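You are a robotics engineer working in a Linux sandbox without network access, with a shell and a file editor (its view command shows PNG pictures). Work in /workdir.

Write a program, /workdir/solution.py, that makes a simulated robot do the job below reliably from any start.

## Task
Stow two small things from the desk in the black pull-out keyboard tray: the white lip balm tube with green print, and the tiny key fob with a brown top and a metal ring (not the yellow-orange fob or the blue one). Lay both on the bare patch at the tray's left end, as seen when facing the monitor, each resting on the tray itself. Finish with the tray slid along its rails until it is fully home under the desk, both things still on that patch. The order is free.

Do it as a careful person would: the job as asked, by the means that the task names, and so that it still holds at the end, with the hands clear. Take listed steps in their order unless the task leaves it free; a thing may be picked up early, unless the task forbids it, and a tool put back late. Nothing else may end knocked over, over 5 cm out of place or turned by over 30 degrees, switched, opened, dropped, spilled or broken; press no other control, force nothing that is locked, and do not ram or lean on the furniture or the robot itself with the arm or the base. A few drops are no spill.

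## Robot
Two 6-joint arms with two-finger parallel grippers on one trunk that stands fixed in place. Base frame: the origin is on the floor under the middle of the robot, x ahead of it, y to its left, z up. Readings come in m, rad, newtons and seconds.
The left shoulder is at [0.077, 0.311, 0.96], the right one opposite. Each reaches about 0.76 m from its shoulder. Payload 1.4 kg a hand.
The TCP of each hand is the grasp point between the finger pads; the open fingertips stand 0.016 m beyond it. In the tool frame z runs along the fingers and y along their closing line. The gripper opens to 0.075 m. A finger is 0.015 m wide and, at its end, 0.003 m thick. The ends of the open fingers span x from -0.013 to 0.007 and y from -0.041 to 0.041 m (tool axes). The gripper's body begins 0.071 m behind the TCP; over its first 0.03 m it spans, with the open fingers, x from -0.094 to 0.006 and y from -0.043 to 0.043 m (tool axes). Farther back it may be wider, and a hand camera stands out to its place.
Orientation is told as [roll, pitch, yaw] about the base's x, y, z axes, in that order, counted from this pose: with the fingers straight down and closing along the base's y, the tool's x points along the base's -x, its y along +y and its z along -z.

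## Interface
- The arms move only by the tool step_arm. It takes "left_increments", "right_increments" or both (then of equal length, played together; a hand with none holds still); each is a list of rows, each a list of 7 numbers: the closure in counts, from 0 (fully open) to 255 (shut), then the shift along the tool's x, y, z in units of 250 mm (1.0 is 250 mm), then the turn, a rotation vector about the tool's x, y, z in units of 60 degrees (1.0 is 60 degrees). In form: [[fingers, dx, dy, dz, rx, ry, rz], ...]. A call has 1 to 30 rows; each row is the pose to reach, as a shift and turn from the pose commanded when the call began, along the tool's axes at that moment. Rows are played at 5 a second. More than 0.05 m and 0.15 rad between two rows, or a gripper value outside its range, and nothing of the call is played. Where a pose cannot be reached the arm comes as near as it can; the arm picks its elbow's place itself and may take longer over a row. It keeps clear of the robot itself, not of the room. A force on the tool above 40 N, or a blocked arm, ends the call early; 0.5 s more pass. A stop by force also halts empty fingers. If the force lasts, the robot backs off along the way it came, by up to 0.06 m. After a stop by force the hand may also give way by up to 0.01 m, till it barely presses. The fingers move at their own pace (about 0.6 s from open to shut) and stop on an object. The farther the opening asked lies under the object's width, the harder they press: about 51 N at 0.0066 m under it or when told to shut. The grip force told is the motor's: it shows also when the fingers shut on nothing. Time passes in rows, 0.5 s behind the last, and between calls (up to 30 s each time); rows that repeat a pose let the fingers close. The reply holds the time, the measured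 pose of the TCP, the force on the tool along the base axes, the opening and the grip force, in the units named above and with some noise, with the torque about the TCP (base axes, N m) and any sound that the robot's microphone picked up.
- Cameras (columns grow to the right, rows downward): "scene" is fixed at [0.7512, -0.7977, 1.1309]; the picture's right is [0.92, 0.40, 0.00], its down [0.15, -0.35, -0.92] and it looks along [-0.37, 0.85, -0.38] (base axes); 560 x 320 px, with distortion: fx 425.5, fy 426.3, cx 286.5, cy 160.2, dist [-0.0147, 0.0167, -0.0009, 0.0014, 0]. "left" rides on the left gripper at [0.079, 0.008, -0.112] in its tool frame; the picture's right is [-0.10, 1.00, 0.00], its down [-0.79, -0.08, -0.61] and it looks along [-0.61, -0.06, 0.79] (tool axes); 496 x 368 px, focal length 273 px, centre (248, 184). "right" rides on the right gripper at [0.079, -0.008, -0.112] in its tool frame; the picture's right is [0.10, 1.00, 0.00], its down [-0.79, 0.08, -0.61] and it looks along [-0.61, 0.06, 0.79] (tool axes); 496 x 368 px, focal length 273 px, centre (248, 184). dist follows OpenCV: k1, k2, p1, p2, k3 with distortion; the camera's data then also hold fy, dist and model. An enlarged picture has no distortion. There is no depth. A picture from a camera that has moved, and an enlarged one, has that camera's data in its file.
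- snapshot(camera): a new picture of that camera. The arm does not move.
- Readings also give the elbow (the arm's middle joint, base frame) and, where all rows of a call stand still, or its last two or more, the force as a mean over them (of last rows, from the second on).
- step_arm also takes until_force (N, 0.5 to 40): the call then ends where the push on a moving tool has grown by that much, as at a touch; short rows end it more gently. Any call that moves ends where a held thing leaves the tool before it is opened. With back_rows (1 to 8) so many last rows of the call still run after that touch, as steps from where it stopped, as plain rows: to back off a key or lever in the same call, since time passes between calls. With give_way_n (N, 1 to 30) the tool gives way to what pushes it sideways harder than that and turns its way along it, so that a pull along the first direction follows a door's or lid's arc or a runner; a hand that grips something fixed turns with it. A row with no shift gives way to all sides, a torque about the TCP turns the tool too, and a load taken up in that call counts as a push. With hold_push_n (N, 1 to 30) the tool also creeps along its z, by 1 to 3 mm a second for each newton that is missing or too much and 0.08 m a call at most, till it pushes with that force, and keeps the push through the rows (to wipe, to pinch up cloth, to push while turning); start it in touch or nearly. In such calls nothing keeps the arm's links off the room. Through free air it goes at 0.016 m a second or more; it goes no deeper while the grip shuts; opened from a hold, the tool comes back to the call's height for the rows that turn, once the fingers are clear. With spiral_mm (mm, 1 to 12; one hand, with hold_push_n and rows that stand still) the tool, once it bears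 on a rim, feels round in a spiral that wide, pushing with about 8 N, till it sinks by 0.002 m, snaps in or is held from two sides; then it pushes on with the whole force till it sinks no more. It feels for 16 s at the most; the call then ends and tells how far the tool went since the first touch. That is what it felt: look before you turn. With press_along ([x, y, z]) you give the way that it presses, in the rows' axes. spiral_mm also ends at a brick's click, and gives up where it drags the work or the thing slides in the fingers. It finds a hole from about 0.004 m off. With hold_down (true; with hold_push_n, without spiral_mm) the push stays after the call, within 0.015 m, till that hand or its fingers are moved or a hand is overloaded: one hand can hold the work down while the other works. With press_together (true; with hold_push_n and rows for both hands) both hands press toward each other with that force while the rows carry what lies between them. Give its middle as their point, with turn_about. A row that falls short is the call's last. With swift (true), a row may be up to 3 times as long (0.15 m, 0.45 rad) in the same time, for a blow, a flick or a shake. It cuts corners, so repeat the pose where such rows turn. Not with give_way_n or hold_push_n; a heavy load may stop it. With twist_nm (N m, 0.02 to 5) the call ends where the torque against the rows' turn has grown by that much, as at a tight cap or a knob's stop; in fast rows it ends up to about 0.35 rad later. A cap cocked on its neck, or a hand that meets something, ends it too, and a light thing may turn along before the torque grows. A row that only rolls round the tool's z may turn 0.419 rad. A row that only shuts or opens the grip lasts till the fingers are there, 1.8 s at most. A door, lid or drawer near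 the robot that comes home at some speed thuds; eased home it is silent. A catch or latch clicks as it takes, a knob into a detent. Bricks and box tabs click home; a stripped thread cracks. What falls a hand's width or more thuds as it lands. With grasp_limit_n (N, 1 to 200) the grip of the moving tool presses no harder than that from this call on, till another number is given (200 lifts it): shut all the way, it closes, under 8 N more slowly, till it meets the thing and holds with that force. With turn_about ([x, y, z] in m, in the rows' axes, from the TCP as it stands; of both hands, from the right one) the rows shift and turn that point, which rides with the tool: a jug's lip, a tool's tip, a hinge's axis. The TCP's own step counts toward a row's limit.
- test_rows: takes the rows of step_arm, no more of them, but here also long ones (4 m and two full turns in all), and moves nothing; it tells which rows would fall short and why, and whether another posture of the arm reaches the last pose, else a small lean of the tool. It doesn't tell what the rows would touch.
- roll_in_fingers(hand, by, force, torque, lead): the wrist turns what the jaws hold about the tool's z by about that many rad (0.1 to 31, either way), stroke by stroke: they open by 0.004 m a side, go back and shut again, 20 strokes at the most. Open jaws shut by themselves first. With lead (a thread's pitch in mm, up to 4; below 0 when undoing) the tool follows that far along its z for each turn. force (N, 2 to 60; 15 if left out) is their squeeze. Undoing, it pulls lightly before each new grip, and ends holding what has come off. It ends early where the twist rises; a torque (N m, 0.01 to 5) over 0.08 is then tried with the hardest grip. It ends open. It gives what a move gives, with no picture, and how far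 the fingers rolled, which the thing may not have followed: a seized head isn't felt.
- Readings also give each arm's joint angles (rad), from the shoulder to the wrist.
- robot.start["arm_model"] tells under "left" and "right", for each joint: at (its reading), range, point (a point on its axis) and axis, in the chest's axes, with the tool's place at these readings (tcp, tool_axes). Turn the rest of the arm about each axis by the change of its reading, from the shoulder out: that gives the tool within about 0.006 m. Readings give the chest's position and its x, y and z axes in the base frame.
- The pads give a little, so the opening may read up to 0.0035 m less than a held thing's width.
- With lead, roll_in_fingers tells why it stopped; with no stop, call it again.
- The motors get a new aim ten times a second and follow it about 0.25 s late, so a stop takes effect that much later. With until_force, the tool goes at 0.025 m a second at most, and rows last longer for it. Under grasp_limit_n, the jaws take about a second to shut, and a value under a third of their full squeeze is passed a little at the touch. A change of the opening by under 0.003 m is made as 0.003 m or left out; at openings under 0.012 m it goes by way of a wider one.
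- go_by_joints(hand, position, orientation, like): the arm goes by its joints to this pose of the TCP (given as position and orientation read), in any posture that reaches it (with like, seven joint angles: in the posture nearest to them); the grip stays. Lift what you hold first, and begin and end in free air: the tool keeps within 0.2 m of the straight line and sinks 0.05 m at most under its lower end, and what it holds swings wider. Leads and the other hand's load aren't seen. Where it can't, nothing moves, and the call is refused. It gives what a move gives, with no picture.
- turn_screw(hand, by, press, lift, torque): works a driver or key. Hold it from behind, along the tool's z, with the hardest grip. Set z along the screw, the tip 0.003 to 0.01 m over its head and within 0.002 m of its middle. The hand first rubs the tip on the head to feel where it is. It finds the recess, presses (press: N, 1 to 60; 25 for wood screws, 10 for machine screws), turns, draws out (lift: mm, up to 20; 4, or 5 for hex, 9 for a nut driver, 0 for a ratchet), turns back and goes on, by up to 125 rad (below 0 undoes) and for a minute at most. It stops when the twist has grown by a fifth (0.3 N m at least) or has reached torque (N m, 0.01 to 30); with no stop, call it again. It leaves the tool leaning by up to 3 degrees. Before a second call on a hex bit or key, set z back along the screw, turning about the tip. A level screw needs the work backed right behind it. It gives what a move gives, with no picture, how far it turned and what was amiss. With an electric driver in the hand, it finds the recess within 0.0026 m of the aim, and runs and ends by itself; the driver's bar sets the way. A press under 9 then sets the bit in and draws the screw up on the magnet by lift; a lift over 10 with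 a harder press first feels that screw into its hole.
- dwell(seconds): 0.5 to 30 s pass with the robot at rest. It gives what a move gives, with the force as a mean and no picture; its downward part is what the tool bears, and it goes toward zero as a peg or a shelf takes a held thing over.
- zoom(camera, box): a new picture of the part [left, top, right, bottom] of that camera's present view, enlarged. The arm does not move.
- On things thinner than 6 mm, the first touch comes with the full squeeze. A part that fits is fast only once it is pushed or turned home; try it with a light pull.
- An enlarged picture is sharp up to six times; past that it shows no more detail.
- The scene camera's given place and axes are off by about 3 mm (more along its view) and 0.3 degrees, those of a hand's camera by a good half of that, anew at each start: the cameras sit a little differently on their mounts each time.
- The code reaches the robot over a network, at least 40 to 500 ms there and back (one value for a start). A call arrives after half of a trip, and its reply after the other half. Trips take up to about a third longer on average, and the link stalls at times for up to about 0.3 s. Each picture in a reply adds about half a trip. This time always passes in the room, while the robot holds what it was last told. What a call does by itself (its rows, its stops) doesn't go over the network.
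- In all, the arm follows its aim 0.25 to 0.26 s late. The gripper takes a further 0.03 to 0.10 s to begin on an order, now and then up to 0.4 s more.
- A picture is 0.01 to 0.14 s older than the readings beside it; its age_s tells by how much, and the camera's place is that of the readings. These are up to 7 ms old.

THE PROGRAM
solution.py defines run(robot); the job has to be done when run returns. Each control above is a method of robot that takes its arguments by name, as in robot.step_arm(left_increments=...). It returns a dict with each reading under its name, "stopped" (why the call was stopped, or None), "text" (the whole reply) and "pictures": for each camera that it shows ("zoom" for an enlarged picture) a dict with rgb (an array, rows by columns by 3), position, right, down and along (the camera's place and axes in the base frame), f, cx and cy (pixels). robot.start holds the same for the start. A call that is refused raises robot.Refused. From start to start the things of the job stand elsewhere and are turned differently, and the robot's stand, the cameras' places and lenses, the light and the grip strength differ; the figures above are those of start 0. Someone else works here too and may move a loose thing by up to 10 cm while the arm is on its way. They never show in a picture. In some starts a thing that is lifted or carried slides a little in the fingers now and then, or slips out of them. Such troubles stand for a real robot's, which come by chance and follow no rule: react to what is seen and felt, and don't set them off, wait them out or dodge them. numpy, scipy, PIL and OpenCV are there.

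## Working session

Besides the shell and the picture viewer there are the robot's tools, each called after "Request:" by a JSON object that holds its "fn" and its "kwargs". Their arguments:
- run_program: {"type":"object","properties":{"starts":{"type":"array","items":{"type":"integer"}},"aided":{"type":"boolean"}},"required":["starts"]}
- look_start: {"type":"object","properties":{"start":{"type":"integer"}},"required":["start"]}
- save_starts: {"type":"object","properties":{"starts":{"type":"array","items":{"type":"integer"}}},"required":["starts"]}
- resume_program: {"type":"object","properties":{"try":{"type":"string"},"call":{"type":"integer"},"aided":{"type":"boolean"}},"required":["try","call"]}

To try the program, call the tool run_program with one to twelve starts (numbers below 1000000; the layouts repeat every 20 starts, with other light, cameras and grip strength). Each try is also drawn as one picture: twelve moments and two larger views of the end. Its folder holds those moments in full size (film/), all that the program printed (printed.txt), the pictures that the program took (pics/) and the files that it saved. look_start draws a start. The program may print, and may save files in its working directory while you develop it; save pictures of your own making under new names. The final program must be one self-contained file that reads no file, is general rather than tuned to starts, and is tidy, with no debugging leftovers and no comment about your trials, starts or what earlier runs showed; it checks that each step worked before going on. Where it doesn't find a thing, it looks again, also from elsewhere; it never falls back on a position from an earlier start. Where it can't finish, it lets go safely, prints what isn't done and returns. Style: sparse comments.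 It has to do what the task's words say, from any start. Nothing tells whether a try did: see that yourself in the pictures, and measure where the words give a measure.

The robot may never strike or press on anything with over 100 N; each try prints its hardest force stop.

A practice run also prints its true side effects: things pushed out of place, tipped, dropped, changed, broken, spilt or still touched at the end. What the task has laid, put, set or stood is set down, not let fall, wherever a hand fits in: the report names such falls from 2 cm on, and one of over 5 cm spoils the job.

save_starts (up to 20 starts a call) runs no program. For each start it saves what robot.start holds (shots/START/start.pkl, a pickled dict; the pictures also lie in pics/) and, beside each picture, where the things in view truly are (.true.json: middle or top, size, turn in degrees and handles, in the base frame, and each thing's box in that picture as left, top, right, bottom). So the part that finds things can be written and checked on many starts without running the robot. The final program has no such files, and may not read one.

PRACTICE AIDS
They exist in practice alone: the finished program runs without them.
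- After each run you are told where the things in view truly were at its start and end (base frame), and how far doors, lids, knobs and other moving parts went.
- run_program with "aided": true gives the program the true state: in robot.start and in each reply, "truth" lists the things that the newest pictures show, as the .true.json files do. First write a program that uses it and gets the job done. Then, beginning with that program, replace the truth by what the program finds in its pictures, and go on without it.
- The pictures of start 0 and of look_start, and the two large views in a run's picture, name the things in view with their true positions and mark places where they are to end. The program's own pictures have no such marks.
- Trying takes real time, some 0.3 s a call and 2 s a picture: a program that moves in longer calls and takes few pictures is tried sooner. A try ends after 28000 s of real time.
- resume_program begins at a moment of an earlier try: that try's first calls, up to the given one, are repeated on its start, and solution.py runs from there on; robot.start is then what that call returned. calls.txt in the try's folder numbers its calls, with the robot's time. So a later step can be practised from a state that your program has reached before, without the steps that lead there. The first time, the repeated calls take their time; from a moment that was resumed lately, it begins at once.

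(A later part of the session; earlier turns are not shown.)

View /workdir/start0/pics/000_scene.png

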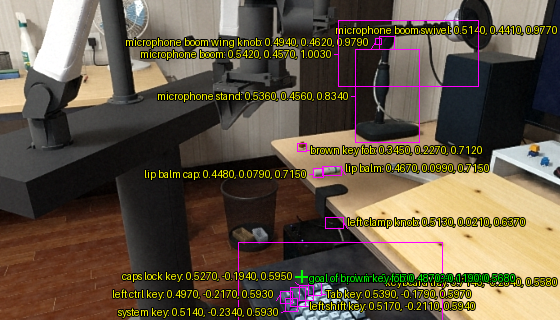

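```bash
cd /workdir; ls runs/006_start4; cat runs/006_start4/trace.txt | cut -c1-230; cat dev/e3.py; cat dev/geo.py
```

```text
calls.txt
film
film.png
log.pkl
pics
printed.txt
solution.py
def run(robot):
    s=robot.start; rec('start',s); sc=s['pictures']['scene']
    L=Arm(robot,'left'); A=Arm(robot,'right')
    try:
        O=np.array(truth(s,'keyboard tray','top')['top']); O[2]=0
        D=lambda u,v,z: O+u*U+v*V+z*Z
        zoom_at(robot,'scene',sc,D(-0.03,-0.11,0.558),93)
        A.grip=255
        def at(v,z,p):
            R=ori(np.pi/4,np.radians(p),np.pi/4); return D(0.06,v,z)-0.016*R[:,2],R
        A.go(*at(-0.17,0.75,30),tag='a')
        A.go(*at(-0.16,0.56,40),tag='b')
        A.go(*at(-0.15,0.555,42),tag='b')
        rec('snap',robot.snapshot(camera='right'))
        rec('snap',robot.snapshot(camera='scene'))
        v=-0.15;p=42
        while v<0.20:
            v2=v+(0.015 if v<0.09 else 0.008); p2=np.interp(v2,[-0.15,-0.1,0.1],[42,45,72])
            a,Ra=at(v,0.555,p); b,Rb=at(v2,0.555,p2)
            d=Ra.T@(b-a)/0.25; w=Rot.from_matrix(Ra.T@Rb).as_rotvec()/(np.pi/3)
            A.r=rec('push',robot.step_arm(right_increments=[[255,*(d*k/3),*(w*k/3)] for k in (1,2,3)]))
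            v,p=v2,p2
            tip=A.p+0.016*A.R[:,2]-O; F=np.array(A.r['right_force'])
            extra=[l for l in A.r['text'].split('\n') if not l.startswith(('left','right','chest','clock'))]
            print(f'cmd {v:.3f} tip {tip@U:.4f} {tip@V:.4f} {tip[2]:.4f} p {np.degrees(np.arccos(-A.R[2,2])):.0f}/{p:.0f} F {F@U:.0f} {F@V:.0f} {F[2]:.0f}',truth(A.r,'keyboard tray','now')['now'],A.r['stopped'],extra,[k for k in A.r if 'sound' in k])
            if A.r['stopped'] or F@V<-30: break
        rec('snap',robot.snapshot(camera='scene'))
        zoom_at(robot,'scene',sc,D(0.03,0.1,0.6),160)
        rec('snap',robot.snapshot(camera='right'))
        A.go(*at(-0.05,0.57,50),tag='back')
        rec('snap',robot.snapshot(camera='right'))
        A.go(*at(-0.10,0.68,35),tag='back')
        rec('snap',robot.snapshot(camera='right'))
        zoom_at(robot,'scene',sc,D(0.03,0.1,0.6),160)
    finally:
        dump()
import numpy as np, cv2, pickle, json
U=np.array([1,-1,0])/2**.5; V=np.array([1,1,0])/2**.5; Z=np.array([0,0,1.])
def load(s): return pickle.load(open(f'/workdir/shots/{s}/start.pkl','rb'))
def things(s,c='scene'):
    return {t['name']+('_top' if 'top' in t else ''):t for t in json.load(open(f'/workdir/shots/{s}/pics/000_{c}.true.json'))['things']}
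def origin(s):
    p=np.array(things(s)['keyboard tray_top']['top']); p[2]=0; return p
def proj(c,P):
    d=np.asarray(P,float)-c['position']; z=d@c['along']; x=d@c['right']/z; y=d@c['down']/z
    if 'dist' in c:
        k1,k2,p1,p2,k3=c['dist']; r=x*x+y*y; g=1+k1*r+k2*r*r+k3*r**3
        x,y=x*g+2*p1*x*y+p2*(r+2*x*x), y*g+p1*(r+2*y*y)+2*p2*x*y
    return np.stack([c['cx']+c['f']*x,c['cy']+c.get('fy',c['f'])*y],-1)
def ortho(c,O,z,ur,vr,res):
    u,v=np.meshgrid(np.arange(ur[0],ur[1],res),np.arange(vr[1],vr[0],-res))
    px=proj(c,O+u[...,None]*U+v[...,None]*V+z*Z).astype(np.float32)-0.5
    return cv2.remap(c['rgb'],px[...,0],px[...,1],cv2.INTER_CUBIC)
def grid(im,ur,vr,res,st=0.05):
    im=im.copy()
    for u in np.arange(np.ceil(ur[0]/st)*st,ur[1],st):
        for v in np.arange(np.ceil(vr[0]/st)*st,vr[1],st):
            cv2.drawMarker(im,(int(round((u-ur[0])/res)),int(round((vr[1]-v)/res))),(255,0,0) if abs(u)+abs(v)>1e-6 else (0,255,0),0,5)
    return im
from scipy.spatial.transform import Rotation as Rot
from scipy.optimize import least_squares
DOWN=np.diag([-1.,1,-1])
def fk(m,q,chest=(0,0,0.96),pts=False):
    R=np.eye(3); t=np.zeros(3); P=[];A=[]
    for a,p,q0,qi in zip(m['axis'],m['point'],m['at'],q):
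        a=np.array(a);p=np.array(p); P.append(R@p+t+chest); A.append(R@a)
        Ri=Rot.from_rotvec(a*(qi-q0)).as_matrix()
        t=t+R@(p-Ri@p); R=R@Ri
    out=R@np.array(m['tcp'])+t+chest, R@np.array(m['tool_axes']).T
    return out+(np.array(P),np.array(A)) if pts else out
def ik(m,p,R,q0=None):
    idx=[0,1,3,4,5,6]; rg=np.array(m['range'])[idx]
    def full(x): q=np.zeros(7); q[idx]=x; return q
    def f(x):
        a,b=fk(m,full(x)); return np.r_[a-p,0.2*Rot.from_matrix(b@R.T).as_rotvec()]
    r=least_squares(f,np.array(m['at'] if q0 is None else q0)[idx],bounds=(rg[:,0],rg[:,1]))
    return full(r.x),np.linalg.norm(r.fun)
def ori(yaw,tilt=0,tdir=0):
    ax=np.array([np.sin(tdir),-np.cos(tdir),0])
    return Rot.from_rotvec(ax*tilt).as_matrix()@Rot.from_euler('z',yaw).as_matrix()@DOWN
def pose(r,h): return np.array(r[h+'_position']), Rot.from_euler('xyz',r[h+'_orientation']).as_matrix()@DOWNcat: runs/006_start4/trace.txt: No such file or directory
```

```bash
cd /workdir; grep -n "push\|Done\|Not done" runs/006_start4/printed.txt | cut -c1-200 | head -70; echo; cat runs/004_start4/printed.txt | cut -c1-170 | head -50
```

```text
65:  push [86] @[ 0.1426 -0.1617  0.5569](90,48,0) d[-3.  2. -1.] F[0. 0. 4.] tray 0.24
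66:  push [87] @[ 0.1418 -0.1604  0.5564](90,48,1) d[-4.  2. -1.] F[ 1. -2.  3.] tray 0.24
68:  push [88] @[ 0.1391 -0.1482  0.5571](91,48,0) d[-2. -0. -2.] F[ 1. -0.  0.] tray 0.24
69:  push [89] @[ 0.1376 -0.1374  0.5571](90,48,-0) d[-0. -1. -2.] F[ 1. -1.  5.] tray 0.24
70:  push [90] @[ 0.139  -0.1282  0.5573](91,49,0) d[-2. -0. -2.] F[-1. -1.  2.] tray 0.24
71:  push [91] @[ 0.1381 -0.1248  0.557 ](89,48,-1) d[-1.  7. -2.] F[-1. -7.  7.] tray 0.24
72:  push [92] @[ 0.1374 -0.1237  0.5569](86,48,-3) d[-0. 15. -2.] F[ -1. -13.  14.] tray 0.2398
73:  push [93] @[ 0.1372 -0.1173  0.5569](85,50,-4) d[ 0. 19. -2.] F[ -1. -13.  14.] tray 0.234
74:  push [94] @[ 0.1372 -0.1067  0.5567](85,51,-4) d[ 0. 18. -2.] F[ -2. -14.  14.] tray 0.2238
75:  push [95] @[ 0.1371 -0.0754  0.5559](85,57,-4) d[ 0. 17. -1.] F[ -1. -14.  12.] tray 0.1939
76:  push [96] @[ 0.1375 -0.044   0.5553](85,63,-5) d[-0. 16. -0.] F[ -1. -13.  13.] tray 0.1638
77:  push [97] @[ 0.1377 -0.0129  0.5552](85,68,-5) d[-0. 15. -0.] F[ -2. -14.  12.] tray 0.1343
78:  push [98] @[0.1379 0.0165 0.5554](85,73,-5) d[-1. 15. -0.] F[ -1. -13.  11.] tray 0.1061
79:  push [99] @[0.1374 0.0482 0.5558](87,78,-4) d[-0. 14. -1.] F[ -1. -14.  11.] tray 0.0759
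80:  push [100] @[0.1372 0.0781 0.5564](88,83,-3) d[ 0. 14. -1.] F[ -1. -15.  11.] tray 0.047
81:  push [101] @[0.137  0.0878 0.5566](92,85,0) d[ 0. 14. -2.] F[ -2. -15.   9.] tray 0.0376
82:  push [102] @[0.1367 0.0974 0.5565](93,85,1) d[ 1. 14. -1.] F[ -2. -16.  11.] tray 0.0281
83:  push [103] @[0.1364 0.1024 0.5566](93,85,1) d[ 1. 13. -1.] F[ -4. -16.  13.] tray 0.0234
84:  push [104] @[0.1366 0.1052 0.5567](93,85,1) d[ 1. 14. -2.] F[ -3. -14.  10.] tray 0.0205
85:  push [105] @[0.1364 0.1093 0.5566](94,85,2) d[ 1. 14. -1.] F[ -3. -16.  12.] tray 0.0163
86:  push [106] @[0.1365 0.1134 0.557 ](94,85,1) d[ 1. 14. -2.] F[ -4. -16.  10.] tray 0.0125
87:  push [107] @[0.1365 0.1179 0.5568](94,85,2) d[ 1. 14. -2.] F[ -2. -15.  11.] tray 0.008
88:  push [108] @[0.1366 0.1232 0.5568](99,86,6) d[ 1. 13. -2.] F[ -5. -17.  15.] tray 0.0024
90:  push [109] @[0.1363 0.1261 0.557 ](99,86,7) d[ 1. 14. -2.] F[ -3. -17.  12.] tray -0.0
91:  push [110] @[0.1363 0.1265 0.5568](105,86,12) d[ 1. 17. -2.] F[ -5. -21.  15.] tray -0.0
92:  push [111] @[0.1362 0.1268 0.557 ](107,86,14) d[ 1. 21. -2.] F[ -5. -23.  14.] tray -0.0
93:  push [112] @[0.1348 0.0947 0.5493](82,83,-8) d[5. 2. 7.] F[ 1.  1. -4.] tray 0.0
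94:  push [113] @[ 0.1345 -0.0607  0.5528](89,58,-1) d[6. 1. 3.] F[-2.  2. -3.] tray 0.0
95:Done: the key fob and the lip balm lie on the patch, and the tray is home.

a t 2.9 p [ 0.3336 -0.2879  0.7653] err [ 1.  -0.6  1.4] [-0.3 -0.3 -0.2] F [-1.4, 0.8, 3.2] w 0.0 35.1 None []
b t 5.3 p [ 0.336  -0.28    0.5708] err [-2.   1.8 -1.5] [-0.2  0.1  0.2] F [0.2, 1.8, 4.8] w 0.0 35.1 None []
b t 6.4 p [ 0.344  -0.2764  0.5674] err [-0.8 -1.3  0.5] [-0.1  0.3 -0. ] F [0.5, -0.5, 2.5] w 0.0 35.1 None []
cmd -0.135 tip 0.0614 -0.1349 0.5558 p 43/43 F 1 -1 3 0.24 None [] []
cmd -0.120 tip 0.0601 -0.1233 0.5555 p 44/44 F 3 -3 4 0.24 None [] []
cmd -0.105 tip 0.0601 -0.1210 0.5556 p 43/45 F 1 -13 12 0.2393 None [] []
cmd -0.090 tip 0.0598 -0.1118 0.5554 p 44/46 F 0 -14 16 0.2301 None [] []
cmd -0.075 tip 0.0595 -0.0967 0.5557 p 46/48 F 1 -14 16 0.2157 None [] []
cmd -0.060 tip 0.0595 -0.0791 0.5554 p 48/50 F 1 -14 16 0.199 None [] []
cmd -0.045 tip 0.0595 -0.0638 0.5555 p 51/52 F 1 -13 15 0.1839 None [] []
cmd -0.030 tip 0.0594 -0.0481 0.5551 p 53/54 F 1 -14 16 0.169 None [] []
cmd -0.015 tip 0.0592 -0.0335 0.5553 p 55/56 F 0 -14 15 0.1553 None [] []
cmd -0.000 tip 0.0591 -0.0158 0.5553 p 57/58 F -1 -13 14 0.1379 None [] []
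cmd 0.015 tip 0.0591 0.0008 0.5553 p 60/61 F 2 -13 14 0.1218 None [] []
cmd 0.030 tip 0.0592 0.0157 0.5555 p 62/63 F -1 -13 13 0.1077 None [] []
cmd 0.045 tip 0.0589 0.0308 0.5557 p 64/65 F 1 -13 13 0.093 None [] []
cmd 0.060 tip 0.0587 0.0464 0.5559 p 67/67 F -0 -13 12 0.078 None [] []
cmd 0.075 tip 0.0588 0.0618 0.5560 p 69/69 F -3 -14 15 0.063 None [] []
cmd 0.090 tip 0.0585 0.0782 0.5564 p 71/71 F -1 -14 12 0.0471 None [] []
cmd 0.105 tip 0.0582 0.0918 0.5568 p 72/72 F -1 -15 12 0.0341 None [] []
cmd 0.113 tip 0.0581 0.1005 0.5570 p 73/72 F -1 -14 12 0.0256 None [] []
cmd 0.121 tip 0.0578 0.1095 0.5573 p 73/72 F -0 -15 12 0.0166 None [] []
cmd 0.129 tip 0.0576 0.1170 0.5575 p 73/72 F -2 -15 13 0.0092 None [] []
cmd 0.137 tip 0.0576 0.1262 0.5576 p 73/72 F -2 -16 14 0.0001 None ['heard: thud'] []
cmd 0.145 tip 0.0575 0.1270 0.5574 p 73/72 F -5 -26 21 -0.0 None [] []
cmd 0.153 tip 0.0556 0.1262 0.5594 p 74/72 F -1 -3 2 -0.0 stopped in row 2 (right hand): the force on the tool passed its limit at 40 N (the readings are from after the s
back t 45.0 p [ 0.4115 -0.2008  0.5754] err [-2.9  4.6 -4.9] [-0.1  0.9 -0.6] F [-0.9, 1.9, -5.5] w 0.0 0.0 None []
back t 47.5 p [ 0.3829 -0.2398  0.6962] err [ 1.7 -1.2  3.1] [ 0.1 -0.7 -0.1] F [0.7, -0.4, -2.9] w 0.0 0.0 None []
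```

```bash
cd /workdir; for r in runs/007_*; do echo $r; grep -c push $r/trace.txt; done; sed -n '/def close_tray/,/^def run/p' runs/007_start3/solution.py; sed -n '/^def run/,/^# ---- dev/p' runs/007_start3/solution.py
```

```text
runs/007_start0
0
runs/007_start1
21
runs/007_start11
19
runs/007_start16
0
runs/007_start19
0
runs/007_start2
35
runs/007_start3
35
runs/007_start5
0
    def close_tray(self):
        arm = self.right
        pose = self.plan_push()
        aimed = TRAY_FACE - 0.04
        start, rot = pose(aimed)
        arm.set_opening(SHUT, grasp_limit_n=GRIP_FORCE)
        if not (arm.travel((start + 0.1 * UP, rot), (-0.05, 0.3, -0.35, -0.05, 0.7, 1.0)) and arm.move((start, rot)) and arm.settle((start, rot))):
            raise Trouble("the right hand didn't get to the tray's front")
        home = TRAY_FACE + TRAY_TRAVEL
        places, pushes = [arm.pose[0][1] + 0.006], [0.0]
        while len(places) < 80:
            step = 0.03 if TRAY_FACE + 0.01 < places[-1] < home - 0.06 else 0.01 if places[-1] < home - 0.025 else 0.004
            (old, old_rot), (new, new_rot) = pose(aimed), pose(aimed + step)
            position, rot = arm.aim
            aimed += step
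            if not arm.move((position + new - old, new_rot @ old_rot.T @ rot), 1.3 * step):
                break
            places.append(arm.pose[0][1] + 0.006)
            pushes.append(-arm.force[1])
            if len(places) > 3 and places[-1] - places[-3] < 0.002 and places[-1] > home - 0.02 and pushes[-1] > pushes[-3] + 3:
                self.tray_home = True
                break
            if np.linalg.norm(arm.force) > 36 or places[-1] > home + 0.03:
                break
        arm.move(pose(places[-1] - 0.03), 0.06)
        arm.move(pose(min(places[-1] - 0.05, TRAY_FACE + 0.06)))
        if not self.tray_home:
            raise Trouble(f"the tray stopped {home - places[-1]:.3f} m short of home")


def run(robot):
def run(robot):
    job = Job(robot)
    try:
        job.do()
        print("Done: the key fob and the lip balm lie on the patch, and the tray is home.")
    except (Trouble, robot.Refused) as trouble:
        if job.holding:
            job.let_go()
        undone = [f"the {t.name} isn't stowed" for t in job.things if t not in job.laid]
        print(f"Not done ({trouble}): " + ", ".join(undone + ["the tray isn't home"]) + ".")


# ---- development logging
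def run(robot):
    try:
        import contextlib, io
        buf = io.StringIO()
        try:
            with contextlib.redirect_stdout(buf):
                _run(_Proxy(robot))
        finally:
            open("trace.txt", "w").write(buf.getvalue())
            print("\n".join([l for l in buf.getvalue().split("\n") if l.startswith(("   !!", "Done", "Not done")) or "-> False" in l or ("-> None" in l and "let_go" not in l and "locate_" not in l)][-12:])[-1500:])
        for x in (robot.start.get("truth") or []):
            if "top" in x and x["name"] == "keyboard tray": print("true origin in final frame", _S["job"].left.frame.point(x["top"]))
    except Exception:
        traceback.print_exc(); print(traceback.format_exc())
    finally:
        pickle.dump(_LOG, open("log.pkl", "wb"))
```

```bash
cd /workdir; for r in runs/007_start{1,11,2,3}; do echo $r; grep  "push\|!!" $r/trace.txt | cut -c1-120 | tail -36; done
```

```text
runs/007_start1
  push [70] @[ 0.0616 -0.1598  0.5582](90,48,-0) d[-2. -0. -2.] F[0. 0. 3.] tray 0.24
  push [71] @[ 0.0601 -0.1601  0.5559](90,48,0) d[-2. -0. -2.] F[1. 1. 3.] tray 0.24
  push [72] @[ 0.0598 -0.1488  0.5568](91,49,1) d[-1. -1. -3.] F[ 0. -1.  2.] tray 0.24
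  push [73] @[ 0.0587 -0.1405  0.5557](91,49,0) d[-0.  0. -2.] F[ 1. -1.  1.] tray 0.24
  push [74] @[ 0.0582 -0.1304  0.555 ](91,49,0) d[ 0.  0. -1.] F[ 1. -1.  1.] tray 0.24
  push [75] @[ 0.0594 -0.12    0.5544](91,48,0) d[-1. -0. -1.] F[ 0. -1.  1.] tray 0.24
  push [76] @[ 0.0602 -0.1114  0.5556](90,50,0) d[-2.  1. -2.] F[ 1. -2.  4.] tray 0.24
  push [77] @[ 0.0598 -0.1108  0.5534](89,50,-1) d[-1. 11.  0.] F[-0. -6.  5.] tray 0.24
  push [78] @[ 0.0582 -0.1088  0.546 ](88,50,-2) d[ 0. 19.  8.] F[ 1. -7.  8.] tray 0.2399
  push [79] @[ 0.0565 -0.1011  0.535 ](83,50,-4) d[ 2. 41. 19.] F[  1. -17.  15.] tray 0.2354
  push [80] @[ 0.0567 -0.0709  0.5304](83,54,-6) d[ 2. 41. 23.] F[  2. -16.  11.] tray 0.2078
  push [81] @[ 0.0571 -0.0403  0.5254](83,59,-6) d[ 1. 40. 28.] F[ -0. -17.  12.] tray 0.1807
  push [82] @[ 0.0571 -0.0098  0.5224](82,64,-7) d[ 1. 40. 31.] F[  1. -17.  12.] tray 0.1539
  push [83] @[0.0556 0.0091 0.5018](80,65,-9) d[ 3. 51. 52.] F[  1. -17.   8.] tray 0.1454
  push [84] @[0.055  0.0422 0.499 ](79,71,-11) d[ 3. 48. 55.] F[ -1. -18.   9.] tray 0.1193
  push [85] @[0.0549 0.077  0.5005](79,73,-11) d[ 3. 43. 53.] F[ -2. -19.   8.] tray 0.0869
  push [86] @[0.0548 0.0886 0.5006](80,74,-10) d[ 4. 41. 53.] F[ -2. -19.  10.] tray 0.0758
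  push [87] @[0.0542 0.0993 0.5001](80,73,-10) d[ 4. 40. 54.] F[ -6. -24.  17.] tray 0.0645
   !! 88 ['stopped in row 6 (right hand): the force on the tool passed its limit at 40 N (the readings are from after th
  push [88] @[0.0519 0.1004 0.4934](78,70,-13) d[0. 0. 0.] F[-1. -1.  1.] tray 0.0561
  push [89] @[0.0559 0.0654 0.5516](90,76,-0) d[4. 4. 4.] F[ 0.  3. -5.] tray 0.0561
  push [90] @[ 0.0564 -0.0612  0.5531](90,58,0) d[4. 1. 3.] F[-0.  1. -4.] tray 0.0561
runs/007_start11
  push [82] @[ 0.0407 -0.1591  0.5587](90,48,0) d[-1. -1. -3.] F[0. 1. 5.] tray 0.24
  push [83] @[ 0.0393 -0.1613  0.5549](90,48,-0) d[-0.  0. -2.] F[-2. -0.  0.] tray 0.24
  push [84] @[ 0.039  -0.1533  0.5528](90,48,-0) d[0. 2. 1.] F[-2. -2. -4.] tray 0.24
  push [85] @[ 0.0372 -0.1448  0.5501](90,48,-1) d[2. 4. 3.] F[-1. -2. -4.] tray 0.24
  push [86] @[ 0.0375 -0.1345  0.5494](90,48,-0) d[2. 4. 4.] F[-1. -2. -3.] tray 0.24
  push [87] @[ 0.0377 -0.1255  0.5503](90,48,-1) d[2. 5. 3.] F[-1. -1. -2.] tray 0.24
  push [88] @[ 0.0383 -0.1116  0.5532](91,49,0) d[1. 1. 0.] F[ 1. -1. -1.] tray 0.24
  push [89] @[ 0.0385 -0.1094  0.5508](90,50,-1) d[1. 9. 2.] F[ 0. -4.  5.] tray 0.24
  push [90] @[ 0.0357 -0.1066  0.5387](86,50,-3) d[ 4. 36. 15.] F[  1. -13.  14.] tray 0.2398
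  push [91] @[ 0.0357 -0.0944  0.5258](84,52,-4) d[ 4. 54. 28.] F[  1. -20.  18.] tray 0.2307
  push [92] @[ 0.031  -0.0749  0.5079](83,54,-6) d[ 8. 64. 45.] F[  2. -20.  15.] tray 0.2154
  push [93] @[ 0.0294 -0.0449  0.4993](82,59,-8) d[10. 64. 54.] F[  1. -19.  12.] tray 0.1917
  push [94] @[ 0.03   -0.0078  0.5014](82,66,-9) d[ 9. 57. 52.] F[  1. -20.  11.] tray 0.1609
  push [95] @[0.0325 0.0259 0.4994](82,72,-9) d[ 7. 53. 54.] F[ -0. -22.  15.] tray 0.134
  push [96] @[0.0349 0.0569 0.4973](81,76,-9) d[ 4. 52. 56.] F[ -1. -22.  12.] tray 0.1087
  push [97] @[0.0362 0.0927 0.4938](82,75,-8) d[ 3. 46. 59.] F[ -4. -25.  16.] tray 0.0729
   !! 98 ['stopped in row 5 (right hand): the force on the tool passed its limit at 40 N (the readings are from after th
  push [98] @[0.0348 0.095  0.4866](81,73,-9) d[0. 0. 0.] F[ 1.  4. -6.] tray 0.063
  push [99] @[0.0369 0.0611 0.5532](88,78,-1) d[3. 2. 3.] F[-1.  2. -4.] tray 0.063
  push [100] @[ 0.0384 -0.059   0.5556](90,58,0) d[ 2. -1.  0.] F[-1.  1. -1.] tray 0.063
runs/007_start2
  push [77] @[ 0.2011 -0.1602  0.5583](90,48,0) d[-1.  0. -2.] F[ 1. -0.  6.] tray 0.24
  push [78] @[ 0.2004 -0.1606  0.5553](90,48,0) d[-1.  1. -2.] F[-1. -0.  5.] tray 0.24
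  push [79] @[ 0.201  -0.15    0.5559](90,49,0) d[-2.  0. -2.] F[ 1. -1.  3.] tray 0.24
  push [80] @[ 0.2008 -0.1399  0.5566](90,49,0) d[-2.  0. -3.] F[ 0. -1.  2.] tray 0.24
  push [81] @[ 0.2002 -0.1307  0.5569](90,49,-0) d[-1.  1. -3.] F[-0. -1.  4.] tray 0.24
  push [82] @[ 0.1998 -0.1201  0.5571](90,49,-0) d[-1.  0. -3.] F[ 1. -1.  3.] tray 0.24
  push [83] @[ 0.199  -0.1177  0.5543](88,49,-1) d[-0.  8. -1.] F[-0. -6.  6.] tray 0.24
  push [84] @[ 0.1981 -0.117   0.5499](86,49,-2) d[ 1. 17.  4.] F[-0. -8.  7.] tray 0.2398
  push [85] @[ 0.1974 -0.1134  0.5468](85,49,-3) d[ 2. 24.  7.] F[  1. -11.  10.] tray 0.2388
  push [86] @[ 0.1969 -0.1045  0.5464](83,51,-4) d[ 2. 25.  7.] F[ -1. -12.  11.] tray 0.2305
  push [87] @[ 0.1967 -0.0744  0.5438](82,56,-6) d[ 2. 25. 10.] F[ -1. -11.   8.] tray 0.2019
  push [88] @[ 0.1965 -0.0445  0.5406](81,61,-7) d[ 2. 25. 13.] F[ -1. -12.   9.] tray 0.1744
  push [89] @[ 0.196  -0.0136  0.5388](80,66,-9) d[ 3. 24. 15.] F[ -1. -11.   5.] tray 0.1461
  push [90] @[0.1961 0.0157 0.5364](77,71,-12) d[ 3. 24. 17.] F[ -0. -10.   7.] tray 0.1198
  push [91] @[0.1968 0.0452 0.5333](75,75,-14) d[ 2. 25. 20.] F[ -1. -11.   7.] tray 0.0948
  push [92] @[0.1983 0.0747 0.5298](67,80,-21) d[ 1. 26. 24.] F[ -1. -13.   7.] tray 0.0711
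  push [93] @[0.1982 0.0847 0.5301](69,81,-20) d[ 1. 25. 24.] F[ -2. -13.   7.] tray 0.0615
  push [94] @[0.1984 0.0943 0.5295](70,81,-19) d[ 0. 26. 24.] F[ -3. -15.  10.] tray 0.0526
  push [95] @[0.1983 0.1049 0.5292](71,81,-19) d[ 1. 25. 25.] F[ -2. -14.   7.] tray 0.0428
  push [96] @[0.1991 0.1083 0.5286](71,81,-19) d[-0. 26. 25.] F[ -2. -13.   7.] tray 0.0399
  push [97] @[0.1991 0.1118 0.5284](71,81,-18) d[-0. 26. 25.] F[ -2. -14.   7.] tray 0.0366
  push [98] @[0.1991 0.1171 0.5283](71,81,-18) d[-0. 25. 25.] F[  0. -11.   3.] tray 0.032
  push [99] @[0.1994 0.1205 0.5276](71,81,-18) d[-0. 26. 26.] F[ -1. -12.   6.] tray 0.029
  push [100] @[0.1993 0.1239 0.5243](70,80,-19) d[-0. 26. 29.] F[ -1. -11.   4.] tray 0.0275
  push [101] @[0.1992 0.1259 0.5211](69,79,-19) d[-0. 28. 33.] F[ -4. -15.  12.] tray 0.0273
  push [102] @[0.1991 0.1279 0.5189](69,79,-20) d[-0. 30. 35.] F[ -3. -11.   5.] tray 0.0271
  push [103] @[0.1993 0.1302 0.5162](69,79,-20) d[-0. 32. 37.] F[ -3. -14.   6.] tray 0.0266
  push [104] @[0.1991 0.1337 0.5145](68,78,-20) d[-0. 33. 39.] F[ -1. -14.   6.] tray 0.0243
  push [105] @[0.1986 0.1384 0.5141](67,78,-21) d[ 0. 32. 40.] F[ -3. -15.  10.] tray 0.0191
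  push [106] @[0.1979 0.1441 0.5135](66,76,-23) d[ 1. 30. 40.] F[ -6. -18.  16.] tray 0.0127
  push [107] @[0.1973 0.1484 0.5127](66,75,-23) d[ 2. 30. 41.] F[ -7. -21.  19.] tray 0.0077
  push [108] @[0.1974 0.1493 0.5127](66,75,-23) d[ 2. 33. 41.] F[ -7. -19.  18.] tray 0.0066
   !! 109 ['right hand out of reach, approached as far as the arm can: row 3 (row 3: joint 2 at its end (1 is at the sho
  push [109] @[0.1972 0.1514 0.5125](66,75,-23) d[ 2. 35. 41.] F[ -8. -21.  20.] tray 0.0045
  push [110] @[0.1928 0.1122 0.548 ](79,83,-11) d[7. 9. 8.] F[-1. -0.  1.] tray 0.0045
  push [111] @[ 0.1942 -0.0652  0.5545](89,57,-1) d[6. 5. 1.] F[-0.  1. -4.] tray 0.0045
runs/007_start3
  push [81] @[ 0.0374 -0.1405  0.554 ](91,48,0) d[ 1.  2. -0.] F[ 1. -1. -0.] tray 0.24
  push [82] @[ 0.0368 -0.1333  0.5516](90,48,0) d[2. 4. 2.] F[-1. -2. -2.] tray 0.24
  push [83] @[ 0.0363 -0.1243  0.5506](90,48,-0) d[2. 5. 3.] F[-1. -1. -2.] tray 0.24
  push [84] @[ 0.0371 -0.1196  0.5506](90,48,-1) d[ 1. 11.  3.] F[-1. -5.  5.] tray 0.24
  push [85] @[ 0.0369 -0.1193  0.5475](88,48,-1) d[ 2. 20.  6.] F[ 0. -8.  8.] tray 0.24
  push [86] @[ 0.0359 -0.1168  0.5423](87,48,-2) d[ 3. 28. 12.] F[ 1. -9. 10.] tray 0.2398
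  push [87] @[ 0.035  -0.1154  0.5381](86,48,-3) d[ 4. 36. 16.] F[  0. -14.  12.] tray 0.2391
  push [88] @[ 0.035  -0.1083  0.536 ](85,49,-3) d[ 4. 39. 18.] F[ -0. -13.  17.] tray 0.2325
  push [89] @[ 0.0351 -0.0784  0.5314](85,53,-4) d[ 3. 39. 22.] F[ -1. -15.  13.] tray 0.2042
  push [90] @[ 0.0354 -0.0479  0.5275](85,58,-4) d[ 3. 39. 26.] F[ -2. -15.  13.] tray 0.1758
  push [91] @[ 0.0358 -0.0164  0.5243](84,62,-5) d[ 3. 37. 30.] F[ -1. -14.  10.] tray 0.147
  push [92] @[0.0365 0.0161 0.5202](83,67,-6) d[ 2. 35. 34.] F[ -0. -15.   9.] tray 0.1188
  push [93] @[0.0374 0.0459 0.5174](83,72,-7) d[ 1. 35. 36.] F[  0. -15.   9.] tray 0.0931
  push [94] @[0.0381 0.0765 0.5144](82,75,-7) d[ 0. 35. 39.] F[ -4. -20.  15.] tray 0.0667
  push [95] @[0.0373 0.0849 0.5073](82,74,-8) d[ 1. 36. 47.] F[ -2. -15.   6.] tray 0.062
  push [96] @[0.0369 0.0897 0.4993](81,73,-8) d[ 2. 41. 55.] F[ -1. -16.   7.] tray 0.0613
  push [97] @[0.0366 0.0955 0.4939](81,72,-9) d[ 2. 46. 60.] F[ -0. -17.   7.] tray 0.0581
  push [98] @[0.0362 0.0991 0.4936](81,72,-9) d[ 2. 46. 60.] F[ -1. -17.   7.] tray 0.0549
  push [99] @[0.0364 0.1037 0.4932](81,72,-9) d[ 2. 45. 61.] F[ -1. -17.   7.] tray 0.0505
  push [100] @[0.0364 0.1052 0.4931](81,72,-9) d[ 2. 48. 61.] F[ -1. -17.   7.] tray 0.0491
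  push [101] @[0.0364 0.1072 0.4929](81,72,-8) d[ 2. 50. 61.] F[ -1. -17.   6.] tray 0.0471
   !! 102 ['right hand out of reach, approached as far as the arm can: row 4 (row 4: joint 2 at its end (1 is at the sho
  push [102] @[0.0362 0.1081 0.4928](81,71,-8) d[ 2. 53. 61.] F[ -1. -18.   6.] tray 0.0459
  push [103] @[0.0364 0.109  0.4928](81,71,-9) d[ 2. 56. 61.] F[ -1. -16.   4.] tray 0.0448
  push [104] @[0.0364 0.1104 0.4924](81,71,-8) d[ 2. 59. 61.] F[ -0. -15.   2.] tray 0.0436
   !! 105 ['right hand out of reach, approached as far as the arm can: row 2 (row 2: joint 2 at its end (1 is at the sho
  push [105] @[0.0365 0.1104 0.4924](81,71,-8) d[ 2. 63. 61.] F[  0. -15.   2.] tray 0.0436
  push [106] @[0.0362 0.1125 0.4924](81,70,-8) d[ 2. 65. 62.] F[ -1. -16.   4.] tray 0.0404
   !! 107 ['right hand out of reach, approached as far as the arm can: row 4 (row 4: joint 2 at its end (1 is at the sho
  push [107] @[0.036  0.1139 0.4919](81,70,-8) d[ 2. 67. 62.] F[ -1. -17.   5.] tray 0.039
  push [108] @[0.036  0.1158 0.4922](81,69,-8) d[ 2. 69. 62.] F[ -0. -14.   0.] tray 0.0369
   !! 109 ['right hand out of reach, approached as far as the arm can: row 2 (row 2: joint 2 at its end (1 is at the sho
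  push [109] @[0.036  0.1158 0.4922](81,69,-8) d[ 2. 73. 62.] F[  1. -13.   1.] tray 0.0369
  push [110] @[0.0361 0.1166 0.492 ](81,69,-8) d[ 2. 76. 62.] F[ -1. -20.   8.] tray 0.0358
  push [111] @[0.0324 0.0598 0.5606](87,77,-2) d[ 8. 27. -5.] F[-1.  2. -3.] tray 0.0358
  push [112] @[ 0.0329 -0.0847  0.5702](90,56,-0) d[  7.  25. -14.] F[-1. -1. -5.] tray 0.0358
```

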